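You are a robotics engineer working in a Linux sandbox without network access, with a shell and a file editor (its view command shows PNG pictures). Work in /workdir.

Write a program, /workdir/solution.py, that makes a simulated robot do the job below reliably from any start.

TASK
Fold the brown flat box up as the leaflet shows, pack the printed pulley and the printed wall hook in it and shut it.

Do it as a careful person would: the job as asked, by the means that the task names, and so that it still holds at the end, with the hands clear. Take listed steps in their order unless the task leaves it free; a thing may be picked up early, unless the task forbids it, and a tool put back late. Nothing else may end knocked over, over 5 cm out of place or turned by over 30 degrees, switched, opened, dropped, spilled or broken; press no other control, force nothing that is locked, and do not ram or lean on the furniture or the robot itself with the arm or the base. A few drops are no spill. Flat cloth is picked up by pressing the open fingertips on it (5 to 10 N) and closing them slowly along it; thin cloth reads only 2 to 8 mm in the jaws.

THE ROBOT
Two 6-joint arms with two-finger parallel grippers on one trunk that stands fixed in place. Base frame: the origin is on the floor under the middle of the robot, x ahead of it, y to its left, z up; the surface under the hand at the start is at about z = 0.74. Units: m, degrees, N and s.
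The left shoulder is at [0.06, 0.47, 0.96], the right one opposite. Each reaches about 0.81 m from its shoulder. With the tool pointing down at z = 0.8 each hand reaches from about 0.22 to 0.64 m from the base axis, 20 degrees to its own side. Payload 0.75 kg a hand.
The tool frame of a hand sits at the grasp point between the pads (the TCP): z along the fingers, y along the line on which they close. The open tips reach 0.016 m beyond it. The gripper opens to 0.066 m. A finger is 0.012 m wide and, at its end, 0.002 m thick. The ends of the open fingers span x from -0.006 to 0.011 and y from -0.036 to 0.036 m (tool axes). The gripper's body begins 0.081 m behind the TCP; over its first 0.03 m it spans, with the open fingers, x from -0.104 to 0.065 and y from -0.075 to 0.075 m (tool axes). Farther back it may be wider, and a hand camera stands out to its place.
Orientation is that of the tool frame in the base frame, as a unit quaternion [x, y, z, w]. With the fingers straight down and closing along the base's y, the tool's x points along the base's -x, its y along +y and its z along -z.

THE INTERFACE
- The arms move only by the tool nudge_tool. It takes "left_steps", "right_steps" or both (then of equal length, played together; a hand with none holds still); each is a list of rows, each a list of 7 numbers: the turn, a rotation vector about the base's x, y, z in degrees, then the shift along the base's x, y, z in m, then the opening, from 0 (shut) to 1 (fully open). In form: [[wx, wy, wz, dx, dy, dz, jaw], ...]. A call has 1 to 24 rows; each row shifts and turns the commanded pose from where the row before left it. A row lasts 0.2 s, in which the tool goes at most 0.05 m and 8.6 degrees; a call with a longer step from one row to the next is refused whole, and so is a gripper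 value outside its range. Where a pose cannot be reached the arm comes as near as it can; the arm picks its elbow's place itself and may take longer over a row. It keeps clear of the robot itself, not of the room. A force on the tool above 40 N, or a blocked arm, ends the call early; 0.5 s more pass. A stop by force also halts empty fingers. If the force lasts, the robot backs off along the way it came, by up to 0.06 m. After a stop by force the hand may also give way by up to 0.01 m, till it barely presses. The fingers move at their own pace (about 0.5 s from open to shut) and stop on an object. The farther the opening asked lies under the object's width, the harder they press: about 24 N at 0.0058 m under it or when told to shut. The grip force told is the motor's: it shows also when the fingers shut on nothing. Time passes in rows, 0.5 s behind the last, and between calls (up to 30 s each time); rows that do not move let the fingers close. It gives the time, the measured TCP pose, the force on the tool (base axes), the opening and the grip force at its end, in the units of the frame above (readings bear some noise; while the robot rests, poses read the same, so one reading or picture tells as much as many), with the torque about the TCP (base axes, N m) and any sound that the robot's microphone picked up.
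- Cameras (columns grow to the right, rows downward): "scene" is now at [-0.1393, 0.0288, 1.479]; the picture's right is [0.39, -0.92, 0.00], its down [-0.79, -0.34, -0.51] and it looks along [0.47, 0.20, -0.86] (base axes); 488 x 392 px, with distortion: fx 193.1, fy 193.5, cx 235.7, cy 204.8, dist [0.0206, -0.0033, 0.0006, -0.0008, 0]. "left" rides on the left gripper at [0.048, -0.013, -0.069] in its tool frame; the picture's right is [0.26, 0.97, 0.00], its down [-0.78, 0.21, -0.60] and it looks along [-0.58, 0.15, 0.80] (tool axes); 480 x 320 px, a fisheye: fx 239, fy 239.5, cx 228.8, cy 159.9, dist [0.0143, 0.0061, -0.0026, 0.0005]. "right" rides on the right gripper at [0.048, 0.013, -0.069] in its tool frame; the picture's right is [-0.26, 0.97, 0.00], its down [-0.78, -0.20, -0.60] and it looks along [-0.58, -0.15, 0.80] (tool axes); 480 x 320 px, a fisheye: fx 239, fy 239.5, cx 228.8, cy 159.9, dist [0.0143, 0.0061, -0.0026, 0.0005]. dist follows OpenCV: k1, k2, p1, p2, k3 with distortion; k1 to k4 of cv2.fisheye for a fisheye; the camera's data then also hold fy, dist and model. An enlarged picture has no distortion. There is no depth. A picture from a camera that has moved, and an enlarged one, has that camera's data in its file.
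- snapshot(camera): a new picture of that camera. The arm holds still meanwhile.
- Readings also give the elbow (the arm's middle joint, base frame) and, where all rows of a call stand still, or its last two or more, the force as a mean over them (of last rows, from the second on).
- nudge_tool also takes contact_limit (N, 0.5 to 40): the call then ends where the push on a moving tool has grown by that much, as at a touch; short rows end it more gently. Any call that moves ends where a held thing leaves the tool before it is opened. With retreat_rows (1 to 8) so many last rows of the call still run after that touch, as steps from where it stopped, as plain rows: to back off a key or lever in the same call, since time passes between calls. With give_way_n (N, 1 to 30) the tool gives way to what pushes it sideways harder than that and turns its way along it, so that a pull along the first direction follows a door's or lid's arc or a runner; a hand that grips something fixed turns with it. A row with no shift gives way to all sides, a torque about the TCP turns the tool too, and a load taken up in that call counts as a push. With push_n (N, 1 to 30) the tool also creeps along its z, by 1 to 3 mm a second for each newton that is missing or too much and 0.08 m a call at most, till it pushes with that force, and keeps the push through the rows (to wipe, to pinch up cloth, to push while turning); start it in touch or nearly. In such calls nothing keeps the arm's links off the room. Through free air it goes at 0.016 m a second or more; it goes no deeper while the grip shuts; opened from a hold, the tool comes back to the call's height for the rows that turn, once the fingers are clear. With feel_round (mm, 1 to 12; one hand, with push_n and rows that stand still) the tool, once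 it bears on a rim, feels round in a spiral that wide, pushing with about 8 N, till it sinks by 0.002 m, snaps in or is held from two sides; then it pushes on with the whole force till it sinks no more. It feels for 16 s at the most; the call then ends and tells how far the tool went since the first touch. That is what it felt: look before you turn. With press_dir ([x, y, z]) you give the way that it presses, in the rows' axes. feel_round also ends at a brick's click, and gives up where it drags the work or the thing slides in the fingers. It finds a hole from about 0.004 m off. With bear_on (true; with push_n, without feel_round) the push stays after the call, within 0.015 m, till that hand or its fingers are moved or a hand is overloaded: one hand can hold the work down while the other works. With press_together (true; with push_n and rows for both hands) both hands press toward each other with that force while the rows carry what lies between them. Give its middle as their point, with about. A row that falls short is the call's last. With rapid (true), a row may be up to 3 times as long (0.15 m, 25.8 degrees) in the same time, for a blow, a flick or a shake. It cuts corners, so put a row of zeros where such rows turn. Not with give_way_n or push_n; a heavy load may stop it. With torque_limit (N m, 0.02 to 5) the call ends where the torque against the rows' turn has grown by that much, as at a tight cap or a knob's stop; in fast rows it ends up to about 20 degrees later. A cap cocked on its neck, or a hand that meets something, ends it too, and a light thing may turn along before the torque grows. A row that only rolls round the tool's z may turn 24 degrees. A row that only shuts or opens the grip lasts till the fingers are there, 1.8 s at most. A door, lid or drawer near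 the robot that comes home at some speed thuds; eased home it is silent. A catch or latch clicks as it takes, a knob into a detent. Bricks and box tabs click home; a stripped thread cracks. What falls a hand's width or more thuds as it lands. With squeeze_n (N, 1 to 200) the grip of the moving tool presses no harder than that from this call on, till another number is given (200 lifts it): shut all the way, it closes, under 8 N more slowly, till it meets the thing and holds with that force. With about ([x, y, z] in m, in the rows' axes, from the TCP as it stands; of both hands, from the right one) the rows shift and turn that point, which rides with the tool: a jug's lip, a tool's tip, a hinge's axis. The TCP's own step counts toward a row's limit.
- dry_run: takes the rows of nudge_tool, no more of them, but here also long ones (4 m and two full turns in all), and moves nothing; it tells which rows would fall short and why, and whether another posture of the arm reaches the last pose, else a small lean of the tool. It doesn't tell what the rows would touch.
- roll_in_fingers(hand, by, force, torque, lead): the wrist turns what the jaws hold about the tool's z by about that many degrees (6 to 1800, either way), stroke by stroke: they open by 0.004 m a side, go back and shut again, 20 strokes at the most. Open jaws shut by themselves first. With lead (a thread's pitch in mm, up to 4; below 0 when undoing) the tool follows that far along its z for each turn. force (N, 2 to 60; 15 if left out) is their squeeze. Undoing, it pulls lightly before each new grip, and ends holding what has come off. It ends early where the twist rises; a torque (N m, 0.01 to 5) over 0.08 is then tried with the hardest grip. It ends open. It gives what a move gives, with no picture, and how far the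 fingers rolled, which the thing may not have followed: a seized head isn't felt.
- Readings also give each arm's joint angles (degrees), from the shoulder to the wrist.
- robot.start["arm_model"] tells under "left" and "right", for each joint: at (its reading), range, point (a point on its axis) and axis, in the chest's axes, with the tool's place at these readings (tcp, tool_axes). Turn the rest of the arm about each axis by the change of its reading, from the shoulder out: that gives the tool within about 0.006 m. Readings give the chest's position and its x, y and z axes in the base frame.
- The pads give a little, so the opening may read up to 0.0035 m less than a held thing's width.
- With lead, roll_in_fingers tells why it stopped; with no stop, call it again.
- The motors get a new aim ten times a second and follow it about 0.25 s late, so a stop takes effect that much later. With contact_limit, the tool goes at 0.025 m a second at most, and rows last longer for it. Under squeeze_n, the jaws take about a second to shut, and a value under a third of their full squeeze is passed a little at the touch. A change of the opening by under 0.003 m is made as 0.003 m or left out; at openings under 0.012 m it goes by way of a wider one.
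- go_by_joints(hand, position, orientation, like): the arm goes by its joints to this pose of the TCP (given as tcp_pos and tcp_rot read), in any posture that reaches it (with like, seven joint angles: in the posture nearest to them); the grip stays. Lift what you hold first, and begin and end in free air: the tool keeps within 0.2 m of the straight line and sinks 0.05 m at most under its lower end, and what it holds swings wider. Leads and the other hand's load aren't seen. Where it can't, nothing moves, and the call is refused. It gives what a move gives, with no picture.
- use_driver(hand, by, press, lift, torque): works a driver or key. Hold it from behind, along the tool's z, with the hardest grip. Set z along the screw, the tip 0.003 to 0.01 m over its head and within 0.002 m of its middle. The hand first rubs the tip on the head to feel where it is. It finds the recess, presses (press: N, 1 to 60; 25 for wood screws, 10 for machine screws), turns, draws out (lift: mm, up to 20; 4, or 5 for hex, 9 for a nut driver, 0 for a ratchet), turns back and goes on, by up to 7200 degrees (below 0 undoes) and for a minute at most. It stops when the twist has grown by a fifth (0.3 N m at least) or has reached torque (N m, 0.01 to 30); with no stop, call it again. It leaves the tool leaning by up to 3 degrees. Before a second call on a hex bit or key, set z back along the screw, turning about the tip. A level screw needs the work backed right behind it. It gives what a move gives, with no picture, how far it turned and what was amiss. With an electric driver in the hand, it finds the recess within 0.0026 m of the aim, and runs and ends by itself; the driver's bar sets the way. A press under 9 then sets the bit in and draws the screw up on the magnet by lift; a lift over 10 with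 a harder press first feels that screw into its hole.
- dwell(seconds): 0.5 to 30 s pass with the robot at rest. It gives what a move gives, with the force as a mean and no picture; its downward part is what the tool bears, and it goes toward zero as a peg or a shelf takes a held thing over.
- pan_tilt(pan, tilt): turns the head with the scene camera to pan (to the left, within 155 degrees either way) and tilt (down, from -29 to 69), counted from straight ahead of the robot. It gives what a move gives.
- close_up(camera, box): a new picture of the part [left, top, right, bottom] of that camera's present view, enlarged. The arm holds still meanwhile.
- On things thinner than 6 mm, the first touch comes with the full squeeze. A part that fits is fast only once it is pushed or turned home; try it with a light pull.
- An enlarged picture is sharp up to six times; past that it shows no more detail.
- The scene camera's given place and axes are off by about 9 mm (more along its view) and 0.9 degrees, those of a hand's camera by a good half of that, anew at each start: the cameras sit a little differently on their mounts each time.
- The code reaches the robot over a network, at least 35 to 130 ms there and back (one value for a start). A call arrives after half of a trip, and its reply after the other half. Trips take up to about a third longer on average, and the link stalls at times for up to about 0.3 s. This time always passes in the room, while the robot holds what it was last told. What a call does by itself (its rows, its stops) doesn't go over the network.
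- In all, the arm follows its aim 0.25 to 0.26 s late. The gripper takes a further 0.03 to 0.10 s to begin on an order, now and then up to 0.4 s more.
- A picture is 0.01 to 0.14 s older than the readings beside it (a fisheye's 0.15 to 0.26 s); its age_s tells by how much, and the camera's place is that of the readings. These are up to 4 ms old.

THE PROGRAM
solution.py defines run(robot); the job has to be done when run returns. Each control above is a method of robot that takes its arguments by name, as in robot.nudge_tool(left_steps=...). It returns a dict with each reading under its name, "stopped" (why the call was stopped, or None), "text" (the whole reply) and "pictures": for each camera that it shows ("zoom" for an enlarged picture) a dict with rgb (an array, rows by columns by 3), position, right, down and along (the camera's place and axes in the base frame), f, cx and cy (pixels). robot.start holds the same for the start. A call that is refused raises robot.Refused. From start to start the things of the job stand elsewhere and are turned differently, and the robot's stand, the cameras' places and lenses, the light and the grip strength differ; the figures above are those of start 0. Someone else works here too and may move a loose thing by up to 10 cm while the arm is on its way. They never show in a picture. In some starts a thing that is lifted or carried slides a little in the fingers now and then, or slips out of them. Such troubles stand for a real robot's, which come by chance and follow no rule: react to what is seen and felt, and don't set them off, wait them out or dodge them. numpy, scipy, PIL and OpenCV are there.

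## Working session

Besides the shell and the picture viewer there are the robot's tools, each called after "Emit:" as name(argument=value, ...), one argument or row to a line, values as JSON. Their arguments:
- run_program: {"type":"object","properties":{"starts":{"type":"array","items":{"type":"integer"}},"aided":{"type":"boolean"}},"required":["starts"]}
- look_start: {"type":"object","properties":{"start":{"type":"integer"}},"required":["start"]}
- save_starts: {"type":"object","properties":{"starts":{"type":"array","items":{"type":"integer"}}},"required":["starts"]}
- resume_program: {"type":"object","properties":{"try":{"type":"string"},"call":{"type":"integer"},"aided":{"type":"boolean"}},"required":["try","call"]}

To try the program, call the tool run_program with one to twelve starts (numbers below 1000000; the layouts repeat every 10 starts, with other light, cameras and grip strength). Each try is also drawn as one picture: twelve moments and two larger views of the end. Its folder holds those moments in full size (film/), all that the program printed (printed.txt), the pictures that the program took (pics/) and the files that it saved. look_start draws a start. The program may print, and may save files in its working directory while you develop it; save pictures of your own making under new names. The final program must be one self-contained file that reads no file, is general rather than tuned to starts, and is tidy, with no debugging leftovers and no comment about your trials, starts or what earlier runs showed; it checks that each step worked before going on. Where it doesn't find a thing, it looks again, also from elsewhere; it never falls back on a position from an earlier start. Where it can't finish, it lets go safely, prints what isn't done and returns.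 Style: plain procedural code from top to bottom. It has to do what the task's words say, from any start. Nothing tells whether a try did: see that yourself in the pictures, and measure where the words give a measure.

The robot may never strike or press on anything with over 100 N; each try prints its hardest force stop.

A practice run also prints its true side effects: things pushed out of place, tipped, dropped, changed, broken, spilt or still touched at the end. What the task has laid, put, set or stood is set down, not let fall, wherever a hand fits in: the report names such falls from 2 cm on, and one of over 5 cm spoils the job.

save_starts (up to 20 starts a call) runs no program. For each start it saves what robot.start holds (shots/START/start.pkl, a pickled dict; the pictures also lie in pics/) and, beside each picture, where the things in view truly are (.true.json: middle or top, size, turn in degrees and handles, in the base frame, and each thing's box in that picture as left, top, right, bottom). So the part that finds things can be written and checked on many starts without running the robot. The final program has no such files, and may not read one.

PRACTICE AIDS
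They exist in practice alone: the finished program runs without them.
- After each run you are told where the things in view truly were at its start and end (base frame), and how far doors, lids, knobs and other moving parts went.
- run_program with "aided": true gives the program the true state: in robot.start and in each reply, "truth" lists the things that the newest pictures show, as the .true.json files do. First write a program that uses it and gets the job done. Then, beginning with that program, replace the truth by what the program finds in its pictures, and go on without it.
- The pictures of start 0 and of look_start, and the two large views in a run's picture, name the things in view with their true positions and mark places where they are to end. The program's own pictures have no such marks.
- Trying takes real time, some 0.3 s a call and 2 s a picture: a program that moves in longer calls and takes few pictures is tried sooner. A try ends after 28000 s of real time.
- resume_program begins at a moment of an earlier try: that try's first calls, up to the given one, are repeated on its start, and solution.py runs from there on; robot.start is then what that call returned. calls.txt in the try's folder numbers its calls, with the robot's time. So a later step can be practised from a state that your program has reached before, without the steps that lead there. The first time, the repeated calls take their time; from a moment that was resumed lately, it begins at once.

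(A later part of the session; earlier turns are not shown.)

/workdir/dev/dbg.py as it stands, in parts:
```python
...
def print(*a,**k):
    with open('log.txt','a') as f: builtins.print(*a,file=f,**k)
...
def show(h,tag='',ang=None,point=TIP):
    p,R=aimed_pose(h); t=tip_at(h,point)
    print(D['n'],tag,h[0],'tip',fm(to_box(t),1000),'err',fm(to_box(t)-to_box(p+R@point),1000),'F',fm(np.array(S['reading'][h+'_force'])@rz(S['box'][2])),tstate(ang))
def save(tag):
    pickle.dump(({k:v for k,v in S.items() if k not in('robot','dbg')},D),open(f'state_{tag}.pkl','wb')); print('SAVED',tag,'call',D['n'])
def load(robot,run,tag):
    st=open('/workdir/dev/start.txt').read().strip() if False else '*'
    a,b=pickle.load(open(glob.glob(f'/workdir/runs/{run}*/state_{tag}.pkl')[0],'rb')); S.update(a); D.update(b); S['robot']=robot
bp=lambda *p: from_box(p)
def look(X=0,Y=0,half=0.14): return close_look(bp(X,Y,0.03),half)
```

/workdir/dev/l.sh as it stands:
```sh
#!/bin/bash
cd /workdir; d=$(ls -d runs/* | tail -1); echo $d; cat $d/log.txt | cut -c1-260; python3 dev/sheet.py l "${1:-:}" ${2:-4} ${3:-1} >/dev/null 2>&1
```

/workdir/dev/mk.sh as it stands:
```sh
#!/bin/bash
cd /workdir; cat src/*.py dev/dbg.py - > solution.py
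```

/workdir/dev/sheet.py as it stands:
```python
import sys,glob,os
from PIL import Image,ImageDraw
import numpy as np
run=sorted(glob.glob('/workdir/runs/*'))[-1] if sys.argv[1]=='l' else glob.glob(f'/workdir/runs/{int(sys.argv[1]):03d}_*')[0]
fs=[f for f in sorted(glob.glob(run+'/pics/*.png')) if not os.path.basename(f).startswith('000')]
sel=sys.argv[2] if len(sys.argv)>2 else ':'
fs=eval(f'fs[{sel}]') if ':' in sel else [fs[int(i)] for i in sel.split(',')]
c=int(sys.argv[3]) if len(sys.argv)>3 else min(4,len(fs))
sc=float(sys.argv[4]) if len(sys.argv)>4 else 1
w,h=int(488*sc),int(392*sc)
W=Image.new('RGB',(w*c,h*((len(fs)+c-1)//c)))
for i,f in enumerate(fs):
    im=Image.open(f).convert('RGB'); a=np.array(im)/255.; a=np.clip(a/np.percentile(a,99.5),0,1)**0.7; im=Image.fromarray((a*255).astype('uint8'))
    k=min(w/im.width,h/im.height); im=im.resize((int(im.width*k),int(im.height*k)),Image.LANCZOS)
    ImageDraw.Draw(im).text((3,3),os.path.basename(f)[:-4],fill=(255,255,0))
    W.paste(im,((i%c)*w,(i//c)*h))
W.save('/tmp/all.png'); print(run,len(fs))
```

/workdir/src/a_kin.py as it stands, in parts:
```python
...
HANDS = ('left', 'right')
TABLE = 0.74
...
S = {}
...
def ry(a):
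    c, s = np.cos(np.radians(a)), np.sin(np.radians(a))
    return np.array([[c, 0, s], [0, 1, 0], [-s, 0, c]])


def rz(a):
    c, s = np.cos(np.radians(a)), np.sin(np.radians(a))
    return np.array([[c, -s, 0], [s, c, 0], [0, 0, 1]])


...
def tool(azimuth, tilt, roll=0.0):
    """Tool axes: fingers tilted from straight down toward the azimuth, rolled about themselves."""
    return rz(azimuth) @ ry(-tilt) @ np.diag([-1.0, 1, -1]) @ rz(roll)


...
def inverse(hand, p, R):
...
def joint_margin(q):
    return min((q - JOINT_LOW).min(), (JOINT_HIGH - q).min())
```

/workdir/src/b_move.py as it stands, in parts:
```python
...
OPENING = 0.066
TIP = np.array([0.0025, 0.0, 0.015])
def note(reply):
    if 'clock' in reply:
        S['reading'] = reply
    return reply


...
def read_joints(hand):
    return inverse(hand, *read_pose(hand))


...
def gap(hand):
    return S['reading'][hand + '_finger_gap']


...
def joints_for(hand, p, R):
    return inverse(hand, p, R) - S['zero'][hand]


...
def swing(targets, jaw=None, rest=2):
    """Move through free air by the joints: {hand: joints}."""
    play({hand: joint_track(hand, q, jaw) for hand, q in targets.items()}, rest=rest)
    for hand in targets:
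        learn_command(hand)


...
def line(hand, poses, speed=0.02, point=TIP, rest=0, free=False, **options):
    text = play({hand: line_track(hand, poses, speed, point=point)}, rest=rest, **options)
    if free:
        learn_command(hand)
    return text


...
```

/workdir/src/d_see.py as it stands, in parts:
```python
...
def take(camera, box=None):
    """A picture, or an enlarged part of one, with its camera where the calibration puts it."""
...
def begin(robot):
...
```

```bash
cd /workdir; python3 -c "import matplotlib; print(matplotlib.__version__)"; dev/mk.sh <<'EOF'
def bR(az,tilt,lean=0,roll=0):
    return rz(S['box'][2]) @ ry(lean) @ tool(az,tilt,roll)
def goto(hand,p,R,point=TIP,jaw=None):
    swing({hand:joints_for(hand,p-R@point,R)},jaw=jaw)
def run(robot):
    load(robot,'011_start6','cal')
    RL=bR(-80,25); PL=np.array([0.008,0,0.015])
    goto('left',bp(0.0,0.04,0.04),RL,PL,1)
    line('left',[(bp(0.0,0.04,0.012),None)],point=PL,speed=0.01,rest=2,free=True); show('left','hover',point=PL)
    line('left',[(bp(0.0,0.04,0.003),None)],point=PL,speed=0.004,rest=2); show('left','touch',point=PL)
    line('left',[(bp(0.0,0.04,-0.006),None)],point=PL,speed=0.004,rest=2); show('left','press',point=PL)
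    s=-1; Y=-0.045
    R=bR(90,30,s*20); P=np.array([0.008,-s*0.033,0.015])
    goto('right',bp(s*0.136,Y,0.05),R,P,1)
    line('right',[(bp(s*0.136,Y,0.012),None)],point=P,speed=0.01,rest=2,free=True); show('right','hover',point=P)
    for z in (0.006,0.003,0.001,-0.001,-0.003):
        line('right',[(bp(s*0.136,Y,z),None)],point=P,speed=0.004,rest=1); show('right','z%.3f'%z,point=P)
    take('right')
    for X in (0.132,0.129,0.126,0.124):
        line('right',[(bp(s*X,Y,0.0),None)],point=P,speed=0.004,rest=1); show('right','X%.3f'%X,point=P)
    take('right')
    def arc(a,r): return bp(s*(0.0815+r*np.cos(np.radians(a))+0.0015*np.sin(np.radians(a))),Y,0.0015+r*np.sin(np.radians(a))-0.0015*np.cos(np.radians(a)))
    for a in (4,8,14,22,30,45,60,75,90):
        line('right',[(arc(a,0.043-0.006*a/90),None)],point=P,speed=0.004,rest=1); show('right','a%d'%a,point=P)
        if a in (8,30,90): take('right')
    look()
    save('a90')
    for a in (75,60,45):
        line('right',[(arc(a,0.037),None)],point=P,speed=0.004,rest=1); show('right','a%d'%a,point=P)
    for a in (60,75,90,105,120,105,90,75):
        line('right',[(arc(a,0.037),None)],point=P,speed=0.004,rest=1); show('right','a%d'%a,point=P)
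    for t in (2,5,20):
        note(robot.dwell(seconds=t)); show('right','dwell')
    look()
EOF
```

```text
Traceback (most recent call last):
  File "<string>", line 1, in <module>
    import matplotlib; print(matplotlib.__version__)
    ^^^^^^^^^^^^^^^^^
ModuleNotFoundError: No module named 'matplotlib'
```

Emit:
resume_program(
  try="011_start6",
  call=40,
  aided=true,
)

```text
start 6: the program ran to its end; ended at 142 s after 45 calls; force stops 0; side effects: print box is still touched; picture: runs/012_start6/film.png
truly, at the start (base frame, m): brown flat box middle [0.434, 0.014, 0.741], turned 170.0 degrees; printed pulley middle [0.653, 0.134, 0.749], turned 99.0 degrees; brown flat box inside top [0.434, 0.012, 0.743], turned 170.0 degrees; printed wall hook middle [0.566, -0.216, 0.749], turned -100.0 degrees; brown flat box lid middle [0.4, -0.18, 0.741], turned to 0.0 degrees (shut 90.0, open 0.0); brown flat box lid flap middle [0.384, -0.269, 0.741], turned to 0.0 degrees (shut 90.0, open 0.0); brown flat box right lid wing middle [0.306, -0.166, 0.741], turned to 0.0 degrees (shut 90.0, open 0.0); planet gear middle [0.385, 0.695, 0.752], turned 101.0 degrees; brown flat box left lid wing middle [0.494, -0.199, 0.741], turned to 0.0 degrees (shut 90.0, open 0.0); brown flat box back wall middle [0.417, -0.086, 0.741], turned to -0.0 degrees (shut 90.0, open 0.0); planet gear middle [0.41, 0.772, 0.752], turned 112.0 degrees; brown flat box right back ear middle [0.313, -0.067, 0.741], turned to 0.0 degrees (shut 90.0, open 0.0); brown flat box left back ear middle [0.521, -0.103, 0.741], turned to 0.0 degrees (shut 90.0, open 0.0); sun gear middle [0.385, 0.535, 0.769], turned -83.0 degrees; brown flat box right side middle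 [0.33, 0.032, 0.741], turned to -0.0 degrees (shut 90.0, open 0.0); ring gear middle [0.56, 0.715, 0.748], turned -90.0 degrees
truly, at the end (base frame, m): brown flat box middle [0.44, 0.009, 0.741], turned 172.0 degrees; printed pulley middle [0.653, 0.134, 0.749], turned 99.0 degrees; brown flat box inside top [0.439, 0.008, 0.743], turned 172.0 degrees; printed wall hook middle [0.566, -0.216, 0.749], turned -100.0 degrees; brown flat box front wall middle [0.454, 0.109, 0.741], turned to 0.0 degrees (shut 90.0, open 0.0); brown flat box right side middle [0.335, 0.025, 0.742], turned to 0.9 degrees (shut 90.0, open 0.0); brown flat box wall top middle [0.458, 0.136, 0.742], turned to -0.0 degrees (shut 90.0, open 0.0); brown flat box right back ear middle [0.321, -0.074, 0.742], turned to 0.0 degrees (shut 90.0, open 0.0); brown flat box left side middle [0.544, -0.006, 0.742], turned to 0.0 degrees (shut 90.0, open 0.0); brown flat box back wall middle [0.425, -0.09, 0.741], turned to 0.0 degrees (shut 90.0, open 0.0); brown flat box inner wall middle [0.462, 0.163, 0.742], turned to -0.0 degrees (shut 90.0, open 0.0); brown flat box left front ear middle [0.559, 0.095, 0.742], turned to 0.0 degrees (shut 90.0, open 0.0); brown flat box right front ear middle [0.35, 0.126, 0.742], turned to 0.0 degrees (shut 90.0, open 0.0); brown flat box left back ear middle [0.529, -0.105, 0.742], turned to 0.0 degrees (shut 90.0, open 0.0); brown flat box right lid wing middle [0.316, -0.174, 0.741], turned to 0.0 degrees (shut 90.0, open 0.0); brown flat box lid middle [0.411, -0.185, 0.742], turned to -0.0 degrees (shut 90.0, open 0.0)
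truly, parts that move: brown flat box lid turns from 90 (shut) to 0 (open) degrees: 0 at the start, 0 to 0 on the way, -0 at the end; brown flat box lid flap turns from 90 (shut) to 0 (open) degrees: 0 at the start, 0 to 0 on the way, 0 at the end; brown flat box right lid wing turns from 90 (shut) to 0 (open) degrees: 0 at the start, 0 to 0 on the way, 0 at the end; brown flat box left lid wing turns from 90 (shut) to 0 (open) degrees: 0 at the start, 0 to 0 on the way, 0 at the end; brown flat box back wall turns from 90 (shut) to 0 (open) degrees: -0 at the start, -0 to -0 on the way, 0 at the end; brown flat box right back ear turns from 90 (shut) to 0 (open) degrees: 0 at the start, 0 to 0 on the way, 0 at the end; brown flat box left back ear turns from 90 (shut) to 0 (open) degrees: 0 at the start, 0 to 0 on the way, 0 at the end; brown flat box right side turns from 90 (shut) to 0 (open) degrees: -0 at the start, -0 to 2 on the way, 0.9 at the end
```

```bash
cd /workdir; dev/l.sh : 3
```

```text
runs/012_start6
42 hover l tip [-1 41 9] err [-1 1 -3] F [-8 5 5] box [2 2 1] 0/0
43 touch l tip [1 39 3] err [1 -1 0] F [-13 8 6] box [2 2 1] 0/0
44 press l tip [3 37 3] err [3 -3 9] F [-13 10 12] box [4 -1 1] 0/0
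46 hover r tip [-139 -45 9] err [-3 -0 -3] F [-3 -9 7] box [5 -1 1] 0/0
47 z0.006 r tip [-136 -44 6] err [0 1 -0] F [-4 -8 9] box [5 -2 1] 0/0
48 z0.003 r tip [-136 -44 4] err [0 1 1] F [-3 -10 9] box [5 -2 1] 0/0
49 z0.001 r tip [-136 -43 4] err [0 2 3] F [-3 -10 10] box [5 -2 1] 0/0
50 z-0.001 r tip [-135 -43 4] err [1 2 5] F [-4 -14 15] box [5 -2 1] 0/0
51 z-0.003 r tip [-135 -42 4] err [1 3 7] F [-4 -16 16] box [5 -2 1] 0/0
53 X0.132 r tip [-128 -44 4] err [4 1 4] F [-1 -0 -5] box [5 -2 1] 0/0
54 X0.129 r tip [-127 -43 5] err [2 2 5] F [-4 -10 6] box [5 -2 1] 0/0
55 X0.126 r tip [-127 -42 4] err [-1 3 4] F [-7 -12 13] box [6 -2 1] 0/0
56 X0.124 r tip [-127 -42 4] err [-3 3 4] F [-9 -16 16] box [6 -2 1] 0/0
58 a4 r tip [-124 -45 4] err [-0 0 1] F [-0 8 -9] box [7 -1 1] 1/0
59 a8 r tip [-124 -45 6] err [-0 0 -0] F [-1 8 -12] box [8 -1 1] 1/0 sN=2
61 a14 r tip [-118 -47 11] err [5 -2 1] F [1 2 -9] box [8 -1 1] 2/0
62 a22 r tip [-116 -45 19] err [5 0 3] F [2 1 -8] box [8 -1 1] 2/0
63 a30 r tip [-113 -45 24] err [4 0 3] F [0 1 -8] box [8 -1 1] 2/0
65 a45 r tip [-106 -46 33] err [5 -1 4] F [0 -2 -8] box [8 -1 1] 2/0
66 a60 r tip [-98 -45 38] err [4 -0 3] F [-0 -1 -7] box [8 -1 1] 2/0
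67 a75 r tip [-88 -45 42] err [5 -0 4] F [1 -2 -7] box [8 -1 1] 2/0
68 a90 r tip [-80 -47 36] err [3 -2 -2] F [-6 -14 4] box [8 -1 1] 2/0
SAVED a90 call 70
71 a75 r tip [-91 -46 39] err [2 -1 2] F [5 16 -8] box [8 -1 1] 2/0
72 a60 r tip [-99 -47 33] err [2 -2 0] F [0 1 4] box [8 -1 1] 2/0
73 a45 r tip [-108 -48 24] err [1 -3 -3] F [0 3 3] box [8 -1 1] 2/0
74 a60 r tip [-96 -46 36] err [5 -1 3] F [1 -2 -8] box [8 -1 1] 2/0
75 a75 r tip [-88 -45 41] err [4 0 4] F [-1 -3 -8] box [8 -1 1] 2/0
76 a90 r tip [-79 -48 36] err [4 -3 -3] F [-7 -13 5] box [8 -1 1] 2/0
77 a105 r tip [-70 -47 36] err [4 -2 -2] F [-7 -14 4] box [8 -1 1] 2/0
78 a120 r tip [-61 -46 33] err [3 -1 -1] F [-6 -13 6] box [8 -1 1] 2/0
79 a105 r tip [-71 -48 37] err [2 -3 -0] F [7 14 -9] box [8 -1 1] 2/0
80 a90 r tip [-81 -47 39] err [2 -2 1] F [7 16 -8] box [8 -1 1] 2/0
81 a75 r tip [-90 -46 38] err [3 -1 1] F [7 15 -9] box [8 -1 1] 2/0
82 dwell r tip [-60 -42 52] err [2 -2 2] F [5 13 -9] box [8 -1 1] 2/0
83 dwell r tip [-61 -42 53] err [2 -2 2] F [4 10 -7] box [8 -1 1] 2/0
84 dwell r tip [-61 -41 57] err [1 -1 6] F [1 4 -4] box [9 -2 1] 2/0
```

View /tmp/all.png

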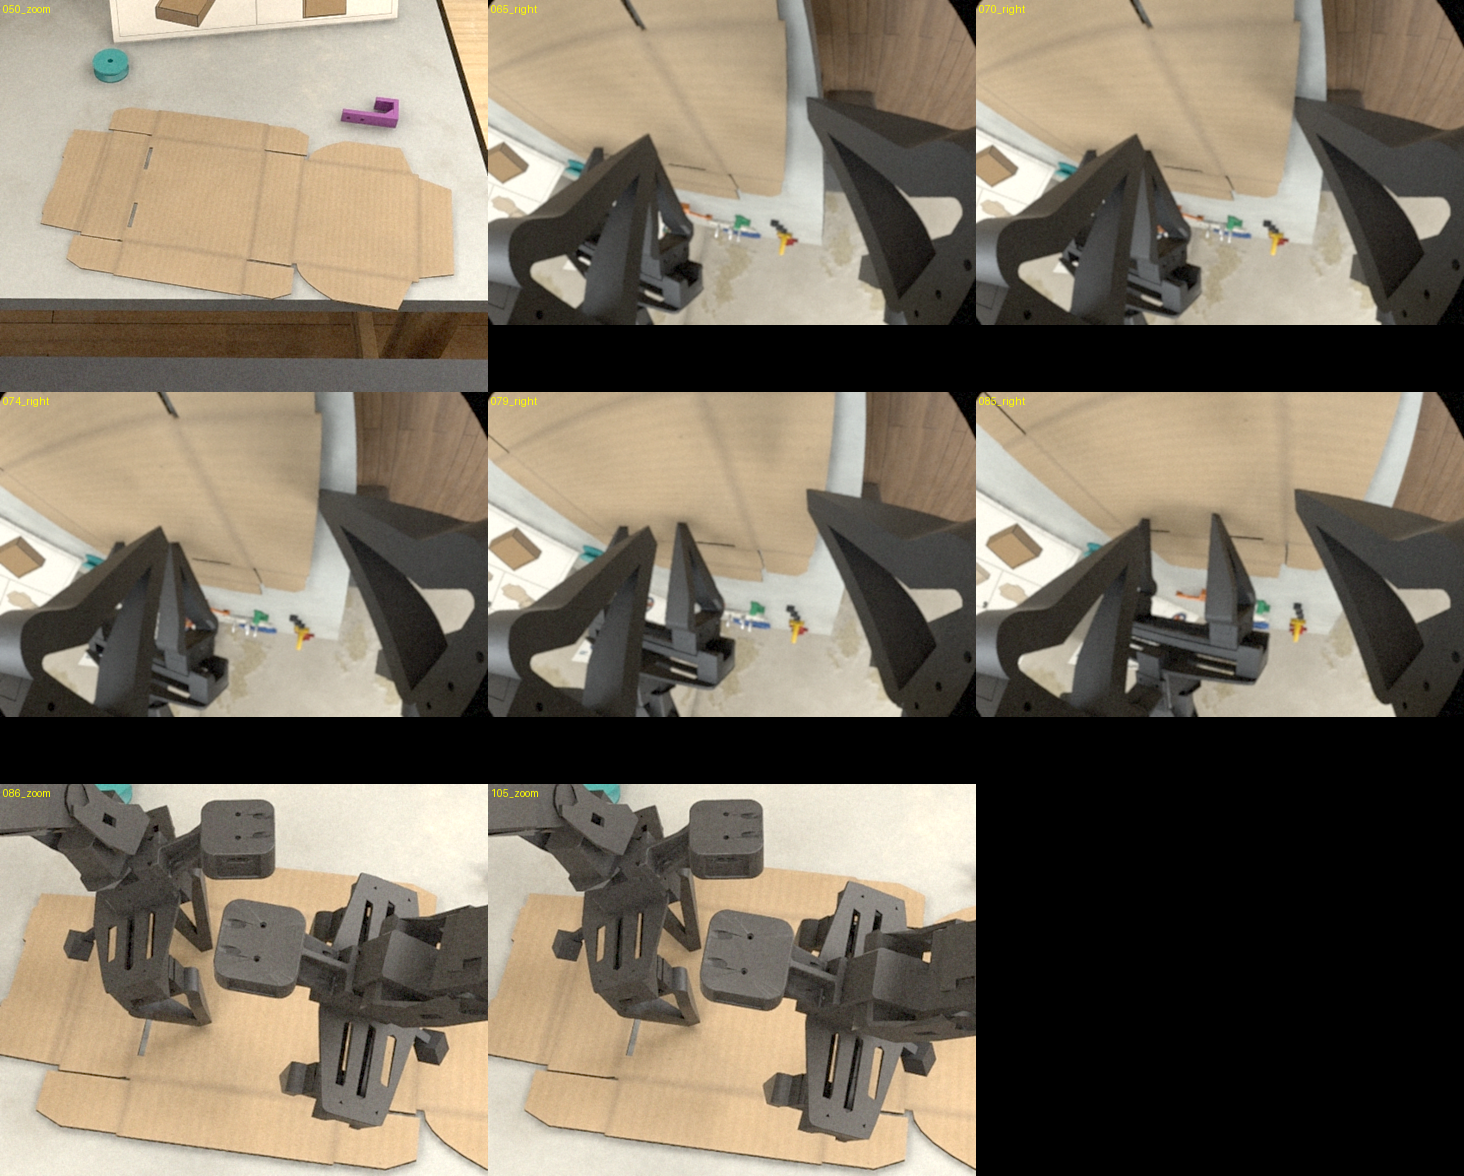

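```bash
cd /workdir; cat >> dev/dbg.py <<'EOF'
def bR(az,tilt,lean=0,roll=0):
    return rz(S['box'][2]) @ ry(lean) @ tool(az,tilt,roll)
def goto(hand,p,R,point=TIP,jaw=None):
    swing({hand:joints_for(hand,p-R@point,R)},jaw=jaw)
EOF
dev/mk.sh <<'EOF'
def run(robot):
    load(robot,'011_start6','cal')
    RL=bR(-80,25); PL=np.array([0.008,0,0.015])
    goto('left',bp(0.0,0.04,0.04),RL,PL,1)
    line('left',[(bp(0.0,0.04,0.012),None)],point=PL,speed=0.01,rest=2,free=True)
    line('left',[(bp(0.0,0.04,0.003),None),(bp(-0.003,0.046,-0.014),None)],point=PL,speed=0.004,rest=2); show('left','press',point=PL)
    s=-1; Y=-0.03
    R=bR(80,25,s*35); P=np.array([0.008,-s*0.033,0.015])
    goto('right',bp(s*0.136,Y,0.05),R,P,1)
    line('right',[(bp(s*0.136,Y,0.012),None)],point=P,speed=0.01,rest=2,free=True); show('right','hover',point=P)
    for z in (0.003,0.001):
        line('right',[(bp(s*0.136,Y,z),None)],point=P,speed=0.004,rest=1); show('right','z%.3f'%z,point=P)
    for X in (0.129,0.124,0.119,0.114):
        line('right',[(bp(s*X,Y,0.001),None)],point=P,speed=0.004,rest=1); show('right','X%.3f'%X,point=P)
    take('right')
    def arc(a,r): return bp(s*(0.0815+r*np.cos(np.radians(a))+0.0015*np.sin(np.radians(a))),Y,0.0015+r*np.sin(np.radians(a))-0.0015*np.cos(np.radians(a)))
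    for a in (5,10,15,22,30,45,60,75,90):
        line('right',[(arc(a,0.032),None)],point=P,speed=0.004,rest=1); show('right','a%d'%a,point=P)
        if a in (10,30,90): take('right')
    look()
    save('a90')
    for a in (75,60,45):
        line('right',[(arc(a,0.035),None)],point=P,speed=0.004,rest=1); show('right','a%d'%a,point=P)
    for a in (90,105,120,105,90,75,60):
        line('right',[(arc(a,0.035),None)],point=P,speed=0.004,rest=1); show('right','a%d'%a,point=P)
    for t in (2,20):
        note(robot.dwell(seconds=t)); show('right','dwell',point=P)
    look()
EOF
```

```text
(no output)
```

Emit:
resume_program(
  try="011_start6",
  call=40,
  aided=true,
)

```text
start 6: the program ran to its end; ended at 133 s after 38 calls; force stops 0; side effects: print box is still touched; picture: runs/013_start6/film.png
truly, at the start (base frame, m): brown flat box middle [0.434, 0.014, 0.741], turned 170.0 degrees; printed pulley middle [0.653, 0.134, 0.749], turned 99.0 degrees; brown flat box inside top [0.434, 0.012, 0.743], turned 170.0 degrees; printed wall hook middle [0.566, -0.216, 0.749], turned -100.0 degrees; brown flat box lid middle [0.4, -0.18, 0.741], turned to 0.0 degrees (shut 90.0, open 0.0); brown flat box lid flap middle [0.384, -0.269, 0.741], turned to 0.0 degrees (shut 90.0, open 0.0); brown flat box right lid wing middle [0.306, -0.166, 0.741], turned to 0.0 degrees (shut 90.0, open 0.0); planet gear middle [0.385, 0.695, 0.752], turned 101.0 degrees; brown flat box left lid wing middle [0.494, -0.199, 0.741], turned to 0.0 degrees (shut 90.0, open 0.0); brown flat box back wall middle [0.417, -0.086, 0.741], turned to -0.0 degrees (shut 90.0, open 0.0); planet gear middle [0.41, 0.772, 0.752], turned 112.0 degrees; brown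 flat box right back ear middle [0.313, -0.067, 0.741], turned to 0.0 degrees (shut 90.0, open 0.0); brown flat box left back ear middle [0.521, -0.103, 0.741], turned to 0.0 degrees (shut 90.0, open 0.0); sun gear middle [0.385, 0.535, 0.769], turned -83.0 degrees; brown flat box right side middle [0.33, 0.032, 0.741], turned to -0.0 degrees (shut 90.0, open 0.0); ring gear middle [0.56, 0.715, 0.748], turned -90.0 degrees
truly, at the end (base frame, m): brown flat box middle [0.44, 0.015, 0.741], turned 172.0 degrees; printed pulley middle [0.653, 0.134, 0.749], turned 99.0 degrees; brown flat box inside top [0.439, 0.014, 0.743], turned 172.0 degrees; printed wall hook middle [0.566, -0.216, 0.749], turned -100.0 degrees; brown flat box front wall middle [0.453, 0.115, 0.742], turned to 0.0 degrees (shut 90.0, open 0.0); brown flat box right side middle [0.335, 0.03, 0.742], turned to 0.7 degrees (shut 90.0, open 0.0); brown flat box right back ear middle [0.322, -0.07, 0.742], turned to 0.0 degrees (shut 90.0, open 0.0); brown flat box wall top middle [0.457, 0.142, 0.742], turned to -0.0 degrees (shut 90.0, open 0.0); brown flat box left side middle [0.544, 0.001, 0.742], turned to 0.1 degrees (shut 90.0, open 0.0); brown flat box inner wall middle [0.461, 0.169, 0.742], turned to -0.0 degrees (shut 90.0, open 0.0); brown flat box back wall middle [0.426, -0.084, 0.741], turned to 0.0 degrees (shut 90.0, open 0.0); brown flat box left front ear middle [0.558, 0.103, 0.742], turned to 0.0 degrees (shut 90.0, open 0.0); brown flat box right front ear middle [0.349, 0.131, 0.742], turned to 0.0 degrees (shut 90.0, open 0.0); brown flat box left back ear middle [0.531, -0.098, 0.742], turned to 0.0 degrees (shut 90.0, open 0.0); brown flat box lid middle [0.413, -0.179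, 0.742], turned to -0.0 degrees (shut 90.0, open 0.0); brown flat box left lid wing middle [0.507, -0.195, 0.742], turned to 0.0 degrees (shut 90.0, open 0.0)
truly, parts that move: brown flat box lid turns from 90 (shut) to 0 (open) degrees: 0 at the start, 0 to 0 on the way, -0 at the end; brown flat box lid flap turns from 90 (shut) to 0 (open) degrees: 0 at the start, 0 to 0 on the way, 0 at the end; brown flat box right lid wing turns from 90 (shut) to 0 (open) degrees: 0 at the start, 0 to 0 on the way, 0 at the end; brown flat box left lid wing turns from 90 (shut) to 0 (open) degrees: 0 at the start, 0 to 0 on the way, 0 at the end; brown flat box back wall turns from 90 (shut) to 0 (open) degrees: -0 at the start, -0 to -0 on the way, 0 at the end; brown flat box right back ear turns from 90 (shut) to 0 (open) degrees: 0 at the start, 0 to 0 on the way, 0 at the end; brown flat box left back ear turns from 90 (shut) to 0 (open) degrees: 0 at the start, 0 to 0 on the way, 0 at the end; brown flat box right side turns from 90 (shut) to 0 (open) degrees: -0 at the start, -0 to 2.8 on the way, 0.7 at the end
```

```bash
cd /workdir; dev/l.sh 1: 3
```

```text
runs/013_start6
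43 press l tip [2 40 2] err [5 -6 16] F [6 -4 21] box [2 2 1] 0/0
45 hover r tip [-136 -29 9] err [-0 1 -3] F [-1 -13 7] box [2 2 1] 0/0
46 z0.003 r tip [-136 -29 4] err [-0 1 1] F [-2 -11 10] box [2 2 1] 0/0
47 z0.001 r tip [-137 -28 4] err [-1 2 3] F [-3 -14 12] box [2 2 1] 0/0
48 X0.129 r tip [-136 -28 3] err [-7 2 2] F [-12 -21 16] box [2 2 1] 0/0
49 X0.124 r tip [-136 -27 4] err [-12 3 3] F [-14 -21 19] box [2 2 1] 0/0
50 X0.119 r tip [-132 -25 4] err [-13 5 3] F [-14 -17 17] box [2 2 1] 0/0
51 X0.114 r tip [-129 -24 4] err [-15 6 3] F [-14 -15 12] box [3 2 1] 0/0
53 a5 r tip [-125 -26 5] err [-11 4 2] F [-7 7 -10] box [7 4 1] 2/0
54 a10 r tip [-124 -26 6] err [-11 4 1] F [-5 15 -12] box [7 4 1] 2/0 sN=3
56 a15 r tip [-113 -32 9] err [0 -2 1] F [3 15 -10] box [8 4 1] 2/0
57 a22 r tip [-111 -34 11] err [1 -4 -1] F [3 11 -11] box [8 4 1] 2/0
58 a30 r tip [-110 -35 13] err [-0 -5 -3] F [1 6 -10] box [8 4 1] 2/0
60 a45 r tip [-104 -33 23] err [1 -3 0] F [-1 1 -8] box [8 4 1] 2/0
61 a60 r tip [-97 -30 31] err [2 0 3] F [-1 -2 -8] box [8 4 1] 2/0
62 a75 r tip [-89 -30 35] err [2 -0 3] F [-1 -3 -7] box [8 4 1] 2/0
63 a90 r tip [-81 -29 36] err [2 1 3] F [-2 -0 -4] box [8 4 1] 2/0
SAVED a90 call 65
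66 a75 r tip [-91 -33 36] err [1 -3 1] F [4 15 -10] box [8 4 1] 2/0
67 a60 r tip [-99 -35 27] err [1 -5 -4] F [1 3 5] box [8 4 1] 2/0
68 a45 r tip [-106 -35 21] err [2 -5 -4] F [1 2 2] box [8 4 1] 2/0
69 a90 r tip [-81 -30 38] err [2 -0 2] F [-1 -2 -8] box [8 4 1] 2/0
70 a105 r tip [-73 -31 34] err [1 -1 -2] F [-5 -12 7] box [8 4 1] 2/0
71 a120 r tip [-63 -31 31] err [2 -1 -1] F [-5 -13 7] box [8 4 1] 2/0
72 a105 r tip [-73 -33 36] err [1 -3 0] F [6 14 -10] box [8 4 1] 2/0
73 a90 r tip [-82 -34 37] err [1 -4 1] F [5 14 -9] box [8 4 1] 2/0
74 a75 r tip [-90 -32 37] err [2 -2 2] F [5 15 -10] box [8 4 1] 2/0
75 a60 r tip [-99 -34 28] err [2 -4 -3] F [1 4 4] box [8 4 1] 2/0
76 dwell r tip [-99 -35 27] err [2 -5 -4] F [2 1 4] box [8 4 1] 2/0
77 dwell r tip [-100 -38 23] err [1 -8 -8] F [0 -2 2] box [8 4 1] 2/0
```

View /tmp/all.png

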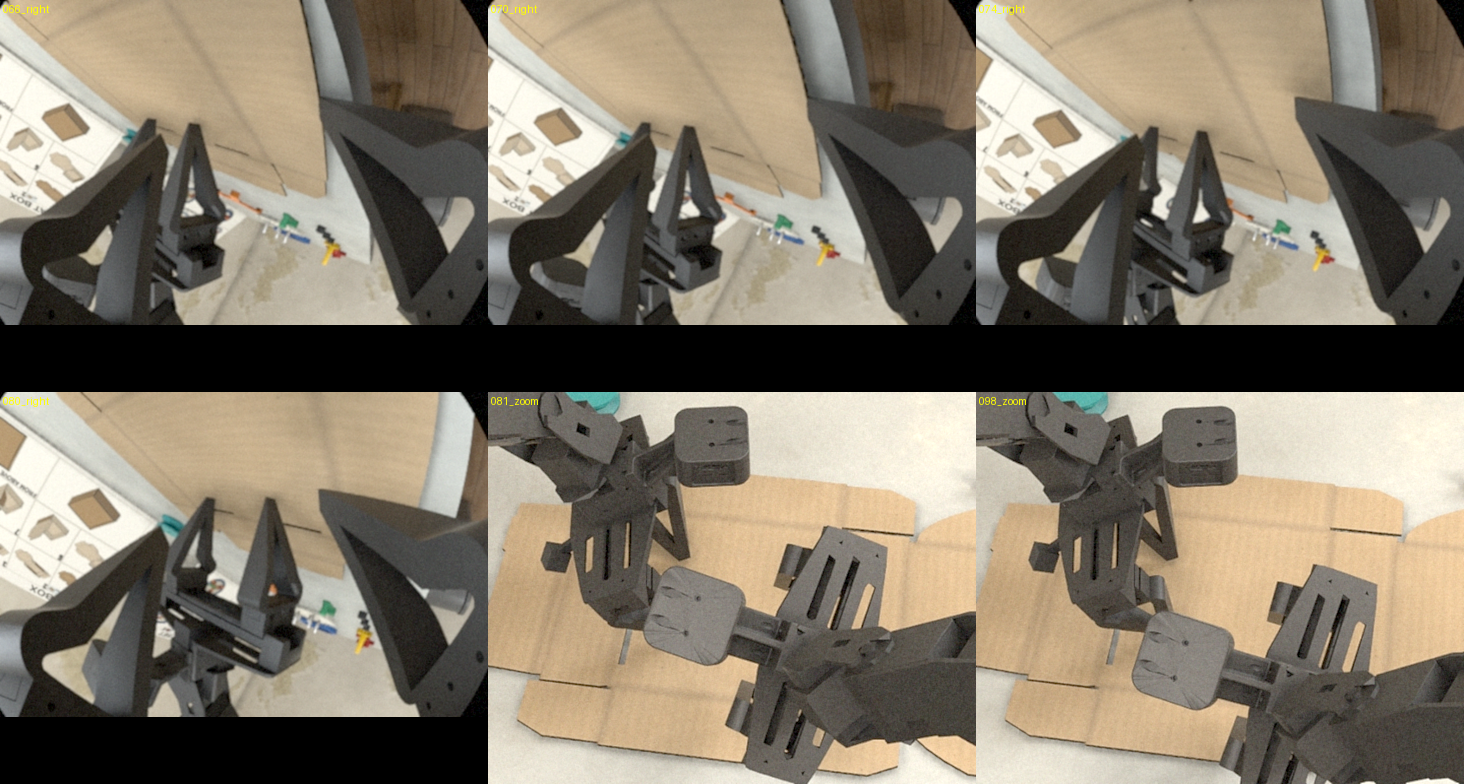

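```bash
cd /workdir; dev/mk.sh <<'EOF'
def run(robot):
    load(robot,'011_start6','cal')
    h='right'; s=-1; Y=0.0; L=0.0475
    def pose(X,z,rho,g):
        R=bR(90,8,-s*rho); P=np.array([0.008,s*(g/2),0.015])
        return bp(s*X,Y,z)-R@P,R,g/OPENING
    O=np.zeros(3)
    def sh(tag,g):
        show(h,tag+' gap %.1f/%.0fN'%(gap(h)*1000,S['reading'][h+'_grasp_force']),point=np.array([0.008,s*gap(h)/2,0.015]))
    X0=0.0815-0.0135+0.002
    p,R,j=pose(X0,0.05,-3,0.066); goto(h,p,R,O,1)
    line(h,[pose(X0,0.012,-3,0.066)],point=O,speed=0.01,rest=2,free=True); sh('hover',0.066)
    line(h,[pose(X0,0.003,-3,0.066)],point=O,speed=0.004,rest=2); sh('touch',0.066)
    line(h,[pose(X0,-0.005,-3,0.066)],point=O,speed=0.004,rest=2); sh('press',0.066)
    take(h)
    line(h,[pose(X0+0.005,-0.005,-3,0.055)],point=O,speed=0.004,rest=3); sh('close',0.055)
    take(h)
    for rho,g in ((2,0.055),(7,0.055),(15,0.054),(25,0.052),(35,0.051),(45,0.048)):
        line(h,[pose(X0+0.005,-0.005,rho,g)],point=O,speed=0.006,rest=2); sh('rho%d'%rho,g)
        if rho in (7,45): take(h)
    look()
    save('r45')
    for rho,g in ((40,0.040),(30,0.033),(20,0.024),(10,0.014),(0,0.004),(15,0.004),(30,0.004),(30,0.03),(0,0.06)):
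        line(h,[pose(0.078,-0.003,rho,g)],point=O,speed=0.006,rest=2); sh('rho%d'%rho,g)
        if rho in (20,0): take(h)
    for t in (2,20):
        note(robot.dwell(seconds=t)); sh('dwell',0)
    look()
EOF
```

```text
(no output)
```

Emit:
resume_program(
  try="011_start6",
  call=40,
  aided=true,
)

```text
start 6: the program crashed; ended at 73 s after 4 calls; force stops 1, the hardest at 40 N; side effects: none; picture: runs/014_start6/film.png
truly, at the start (base frame, m): brown flat box middle [0.434, 0.014, 0.741], turned 170.0 degrees; printed pulley middle [0.653, 0.134, 0.749], turned 99.0 degrees; brown flat box inside top [0.434, 0.012, 0.743], turned 170.0 degrees; printed wall hook middle [0.566, -0.216, 0.749], turned -100.0 degrees; brown flat box lid middle [0.4, -0.18, 0.741], turned to 0.0 degrees (shut 90.0, open 0.0); brown flat box lid flap middle [0.384, -0.269, 0.741], turned to 0.0 degrees (shut 90.0, open 0.0); brown flat box right lid wing middle [0.306, -0.166, 0.741], turned to 0.0 degrees (shut 90.0, open 0.0); planet gear middle [0.385, 0.695, 0.752], turned 101.0 degrees; brown flat box left lid wing middle [0.494, -0.199, 0.741], turned to 0.0 degrees (shut 90.0, open 0.0); brown flat box back wall middle [0.417, -0.086, 0.741], turned to -0.0 degrees (shut 90.0, open 0.0); planet gear middle [0.41, 0.772, 0.752], turned 112.0 degrees; brown flat box right back ear middle [0.313, -0.067, 0.741], turned to 0.0 degrees (shut 90.0, open 0.0); brown flat box left back ear middle [0.521, -0.103, 0.741], turned to 0.0 degrees (shut 90.0, open 0.0); sun gear middle [0.385, 0.535, 0.769], turned -83.0 degrees; brown flat box right side middle [0.33, 0.032, 0.741], turned to -0.0 degrees (shut 90.0, open 0.0); ring gear middle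 [0.56, 0.715, 0.748], turned -90.0 degrees
truly, at the end (base frame, m): brown flat box middle [0.434, 0.014, 0.741], turned 170.0 degrees; printed pulley middle [0.653, 0.134, 0.749], turned 99.0 degrees; brown flat box inside top [0.434, 0.012, 0.743], turned 170.0 degrees; printed wall hook middle [0.566, -0.216, 0.749], turned -100.0 degrees; brown flat box right side middle [0.33, 0.032, 0.741], turned to -0.0 degrees (shut 90.0, open 0.0); brown flat box right front ear middle [0.348, 0.133, 0.741], turned to -0.0 degrees (shut 90.0, open 0.0); brown flat box right back ear middle [0.313, -0.067, 0.741], turned to 0.0 degrees (shut 90.0, open 0.0); brown flat box front wall middle [0.452, 0.113, 0.741], turned to -0.0 degrees (shut 90.0, open 0.0); brown flat box back wall middle [0.417, -0.086, 0.741], turned to -0.0 degrees (shut 90.0, open 0.0); brown flat box wall top middle [0.456, 0.14, 0.741], turned to -0.0 degrees (shut 90.0, open 0.0); brown flat box inner wall middle [0.461, 0.166, 0.741], turned to 0.0 degrees (shut 90.0, open 0.0); brown flat box right lid wing middle [0.306, -0.166, 0.741], turned to 0.0 degrees (shut 90.0, open 0.0); brown flat box left side middle [0.538, -0.005, 0.741], turned to -0.0 degrees (shut 90.0, open 0.0); brown flat box lid middle [0.4, -0.18, 0.741], turned to 0.0 degrees (shut 90.0, open 0.0); brown flat box left front ear middle [0.556, 0.096, 0.741], turned to -0.0 degrees (shut 90.0, open 0.0); brown flat box left back ear middle [0.521, -0.103, 0.741], turned to 0.0 degrees (shut 90.0, open 0.0)
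truly, parts that move: brown flat box lid turns from 90 (shut) to 0 (open) degrees: 0 at the start, 0 to 0 on the way, 0 at the end; brown flat box lid flap turns from 90 (shut) to 0 (open) degrees: 0 at the start, 0 to 0 on the way, 0 at the end; brown flat box right lid wing turns from 90 (shut) to 0 (open) degrees: 0 at the start, 0 to 0 on the way, 0 at the end; brown flat box left lid wing turns from 90 (shut) to 0 (open) degrees: 0 at the start, 0 to 0 on the way, 0 at the end; brown flat box back wall turns from 90 (shut) to 0 (open) degrees: -0 at the start, -0 to -0 on the way, -0 at the end; brown flat box right back ear turns from 90 (shut) to 0 (open) degrees: 0 at the start, 0 to 0 on the way, 0 at the end; brown flat box left back ear turns from 90 (shut) to 0 (open) degrees: 0 at the start, 0 to 0 on the way, 0 at the end; brown flat box right side turns from 90 (shut) to 0 (open) degrees: -0 at the start, -0 to -0 on the way, -0 at the end
Traceback (most recent call last):
  File "solution.py", line 626, in run
    line(h,[pose(X0,-0.005,-3,0.066)],point=O,speed=0.004,rest=2); sh('press',0.066)
    ~~~~^^^^^^^^^^^^^^^^^^^^^^^^^^^^^^^^^^^^^^^^^^^^^^^^^^^^^^^^^
  File "solution.py", line 198, in line
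    text = play({hand: line_track(hand, poses, speed, point=point)}, rest=rest, **options)
  File "solution.py", line 163, in play
    raise Failed('a move was stopped: ' + str(reply['stopped']))
<run_path>.Failed: a move was stopped: stopped in row 3 (right hand): the force on the tool passed its limit at 40 N (the readings are from after the stop); the commanded pose is now the measured one
```

```bash
cd /workdir; dev/l.sh 1: 3
```

```text
runs/014_start6
42 hover gap 66.0/0N r tip [-72 -4 6] err [-2 -4 -6] F [-2 -5 8] box [2 2 1] 0/0
43 touch gap 66.0/0N r tip [-72 -3 6] err [-2 -3 3] F [-7 -26 15] box [2 2 1] 0/0
   ! 44 ['stops so far: 1, the hardest at 40 N', 'stopped in row 3 (right hand): the force on the tool passed its limit at 40 N (the readings are from after the stop); the commanded pose is now the measured one']
```

```bash
cd /workdir; dev/mk.sh <<'EOF'
def learn_command(hand,gain=0): pass
def run(robot):
    rec=[]
    st=robot.start
    begin(robot)
    rng=np.random.default_rng(1)
    def log(tag):
        r=S['reading']
        rec.append({h:dict(tag=tag,cmd=inverse(h,*S['command'][h]),q=read_joints(h),aim=S['aim'][h].copy(),way=S['way'][h].copy(),F=np.array(r[h+'_force']),T=np.array(r[h+'_wrist_torque']),ja=r[h+'_joint angles']) for h in HANDS})
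    for i in range(24):
        tg={}
        for h,s in (('left',1),('right',-1)):
            while True:
                p=np.array([rng.uniform(0.32,0.6),s*rng.uniform(0.14,0.25),TABLE+rng.uniform(0.06,0.2)])
                R=tool(-s*rng.uniform(0,80),rng.uniform(0,45),rng.uniform(-70,70))
                q=inverse(h,p,R)
                if joint_margin(q)>6 and q[2]>28: break
            tg[h]=q
        swing(tg,rest=2); log('big')
        for k in range(3):
            tg={h:S['aim'][h]+rng.choice([-1,1],6)*rng.uniform(0.3,1.5,6) for h in HANDS}
            swing(tg,rest=2); log('small')
        if i%6==0:
            for t in (1,5):
                note(robot.dwell(seconds=t)); log('dwell%d'%t)
    pickle.dump((rec,{k:v for k,v in st.items() if k!='pictures'}),open('rec.pkl','wb'))
EOF
```

```text
(no output)
```

Emit:
run_program(
  starts=[6,13],
)

```text
start 6: the program ran to its end; ended at 206 s after 109 calls; force stops 0; side effects: none; picture: runs/015_start6/film.png
truly, at the start (base frame, m): brown flat box middle [0.434, 0.014, 0.741], turned 170.0 degrees; printed pulley middle [0.653, 0.134, 0.749], turned 99.0 degrees; brown flat box inside top [0.434, 0.012, 0.743], turned 170.0 degrees; printed wall hook middle [0.566, -0.216, 0.749], turned -100.0 degrees; brown flat box lid middle [0.4, -0.18, 0.741], turned to 0.0 degrees (shut 90.0, open 0.0); brown flat box lid flap middle [0.384, -0.269, 0.741], turned to 0.0 degrees (shut 90.0, open 0.0); brown flat box right lid wing middle [0.306, -0.166, 0.741], turned to 0.0 degrees (shut 90.0, open 0.0); planet gear middle [0.385, 0.695, 0.752], turned 101.0 degrees; brown flat box left lid wing middle [0.494, -0.199, 0.741], turned to 0.0 degrees (shut 90.0, open 0.0); brown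 flat box back wall middle [0.417, -0.086, 0.741], turned to -0.0 degrees (shut 90.0, open 0.0); planet gear middle [0.41, 0.772, 0.752], turned 112.0 degrees; brown flat box right back ear middle [0.313, -0.067, 0.741], turned to 0.0 degrees (shut 90.0, open 0.0); brown flat box left back ear middle [0.521, -0.103, 0.741], turned to 0.0 degrees (shut 90.0, open 0.0); sun gear middle [0.385, 0.535, 0.769], turned -83.0 degrees; brown flat box right side middle [0.33, 0.032, 0.741], turned to -0.0 degrees (shut 90.0, open 0.0); ring gear middle [0.56, 0.715, 0.748], turned -90.0 degrees
truly, at the end (base frame, m): brown flat box middle [0.434, 0.014, 0.741], turned 170.0 degrees; printed pulley middle [0.653, 0.134, 0.749], turned 99.0 degrees; brown flat box inside top [0.434, 0.012, 0.743], turned 170.0 degrees; printed wall hook middle [0.566, -0.216, 0.749], turned -100.0 degrees; brown flat box right front ear middle [0.348, 0.133, 0.741], turned to -0.0 degrees (shut 90.0, open 0.0); brown flat box inner wall middle [0.461, 0.166, 0.741], turned to 0.0 degrees (shut 90.0, open 0.0); brown flat box wall top middle [0.456, 0.14, 0.741], turned to -0.0 degrees (shut 90.0, open 0.0); pin cap middle [0.375, 0.345, 0.746], turned 90.0 degrees; brown flat box front wall middle [0.452, 0.113, 0.741], turned to -0.0 degrees (shut 90.0, open 0.0); gear crank middle [0.445, 0.372, 0.754], turned -90.0 degrees; brown flat box lid middle [0.4, -0.18, 0.741], turned to 0.0 degrees (shut 90.0, open 0.0); pin cap middle [0.375, 0.4, 0.746], turned 90.0 degrees; brown flat box left lid wing middle [0.494, -0.199, 0.741], turned to 0.0 degrees (shut 90.0, open 0.0); brown flat box lid flap middle [0.384, -0.269, 0.741], turned to 0.0 degrees (shut 90.0, open 0.0); brown flat box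 right side middle [0.33, 0.032, 0.741], turned to -0.0 degrees (shut 90.0, open 0.0); brown flat box back wall middle [0.417, -0.086, 0.741], turned to -0.0 degrees (shut 90.0, open 0.0)
truly, parts that move: brown flat box lid turns from 90 (shut) to 0 (open) degrees: 0 at the start, 0 to 0 on the way, 0 at the end; brown flat box lid flap turns from 90 (shut) to 0 (open) degrees: 0 at the start, 0 to 0 on the way, 0 at the end; brown flat box right lid wing turns from 90 (shut) to 0 (open) degrees: 0 at the start, 0 to 0 on the way, 0 at the end; brown flat box left lid wing turns from 90 (shut) to 0 (open) degrees: 0 at the start, 0 to 0 on the way, 0 at the end; brown flat box back wall turns from 90 (shut) to 0 (open) degrees: -0 at the start, -0 to -0 on the way, -0 at the end; brown flat box right back ear turns from 90 (shut) to 0 (open) degrees: 0 at the start, 0 to 0 on the way, 0 at the end; brown flat box left back ear turns from 90 (shut) to 0 (open) degrees: 0 at the start, 0 to 0 on the way, 0 at the end; brown flat box right side turns from 90 (shut) to 0 (open) degrees: -0 at the start, -0 to -0 on the way, -0 at the end

start 13: the program ran to its end; ended at 208 s after 109 calls; force stops 0; side effects: none; picture: runs/015_start13/film.png
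truly, at the start (base frame, m): brown flat box middle [0.462, -0.088, 0.741], turned 173.0 degrees; printed pulley middle [0.556, 0.155, 0.749], turned 78.0 degrees; brown flat box inside top [0.462, -0.089, 0.743], turned 173.0 degrees; printed wall hook middle [0.621, -0.204, 0.749], turned -94.0 degrees; planet gear middle [0.385, 0.695, 0.752], turned 101.0 degrees; planet gear middle [0.41, 0.772, 0.752], turned 112.0 degrees; brown flat box right lid wing middle [0.342, -0.273, 0.741], turned to 0.0 degrees (shut 90.0, open 0.0); brown flat box lid middle [0.437, -0.282, 0.741], turned to 0.0 degrees (shut 90.0, open 0.0); brown flat box back wall middle [0.449, -0.188, 0.741], turned to -0.0 degrees (shut 90.0, open 0.0); brown flat box right back ear middle [0.345, -0.174, 0.741], turned to 0.0 degrees (shut 90.0, open 0.0); sun gear middle [0.385, 0.535, 0.769], turned -83.0 degrees; brown flat box lid flap middle [0.426, -0.373, 0.741], turned to 0.0 degrees (shut 90.0, open 0.0); brown flat box left lid wing middle [0.532, -0.297, 0.741], turned to 0.0 degrees (shut 90.0, open 0.0); brown flat box right side middle [0.357, -0.074, 0.741], turned to -0.0 degrees (shut 90.0, open 0.0); brown flat box left back ear middle [0.554, -0.2, 0.741], turned to 0.0 degrees (shut 90.0, open 0.0); ring gear middle [0.56, 0.715, 0.748], turned -90.0 degrees
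truly, at the end (base frame, m): brown flat box middle [0.462, -0.088, 0.741], turned 173.0 degrees; printed pulley middle [0.549, 0.152, 0.749], turned 85.0 degrees; brown flat box inside top [0.462, -0.089, 0.743], turned 173.0 degrees; printed wall hook middle [0.621, -0.204, 0.749], turned -94.0 degrees; pin cap middle [0.375, 0.345, 0.746], turned 90.0 degrees; gear crank middle [0.445, 0.372, 0.754], turned -90.0 degrees; brown flat box back wall middle [0.449, -0.188, 0.741], turned to -0.0 degrees (shut 90.0, open 0.0); pin cap middle [0.375, 0.4, 0.746], turned 90.0 degrees; brown flat box inner wall middle [0.482, 0.066, 0.741], turned to 0.0 degrees (shut 90.0, open 0.0); brown flat box right back ear middle [0.345, -0.174, 0.741], turned to 0.0 degrees (shut 90.0, open 0.0); brown flat box right front ear middle [0.37, 0.027, 0.741], turned to -0.0 degrees (shut 90.0, open 0.0); brown flat box lid middle [0.437, -0.282, 0.741], turned to 0.0 degrees (shut 90.0, open 0.0); brown flat box left back ear middle [0.554, -0.2, 0.741], turned to 0.0 degrees (shut 90.0, open 0.0); brown flat box wall top middle [0.478, 0.039, 0.741], turned to 0.0 degrees (shut 90.0, open 0.0); brown flat box right lid wing middle [0.342, -0.273, 0.741], turned to 0.0 degrees (shut 90.0, open 0.0); brown flat box right side middle [0.357, -0.074, 0.741], turned to -0.0 degrees (shut 90.0, open 0.0)
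truly, parts that move: brown flat box right lid wing turns from 90 (shut) to 0 (open) degrees: 0 at the start, 0 to 0 on the way, 0 at the end; brown flat box lid turns from 90 (shut) to 0 (open) degrees: 0 at the start, 0 to 0 on the way, 0 at the end; brown flat box back wall turns from 90 (shut) to 0 (open) degrees: -0 at the start, -0 to -0 on the way, -0 at the end; brown flat box right back ear turns from 90 (shut) to 0 (open) degrees: 0 at the start, 0 to 0 on the way, 0 at the end; brown flat box lid flap turns from 90 (shut) to 0 (open) degrees: 0 at the start, 0 to 0 on the way, 0 at the end; brown flat box left lid wing turns from 90 (shut) to 0 (open) degrees: 0 at the start, 0 to 0 on the way, 0 at the end; brown flat box right side turns from 90 (shut) to 0 (open) degrees: -0 at the start, -0 to -0 on the way, -0 at the end; brown flat box left back ear turns from 90 (shut) to 0 (open) degrees: 0 at the start, 0 to 0 on the way, 0 at the end
```

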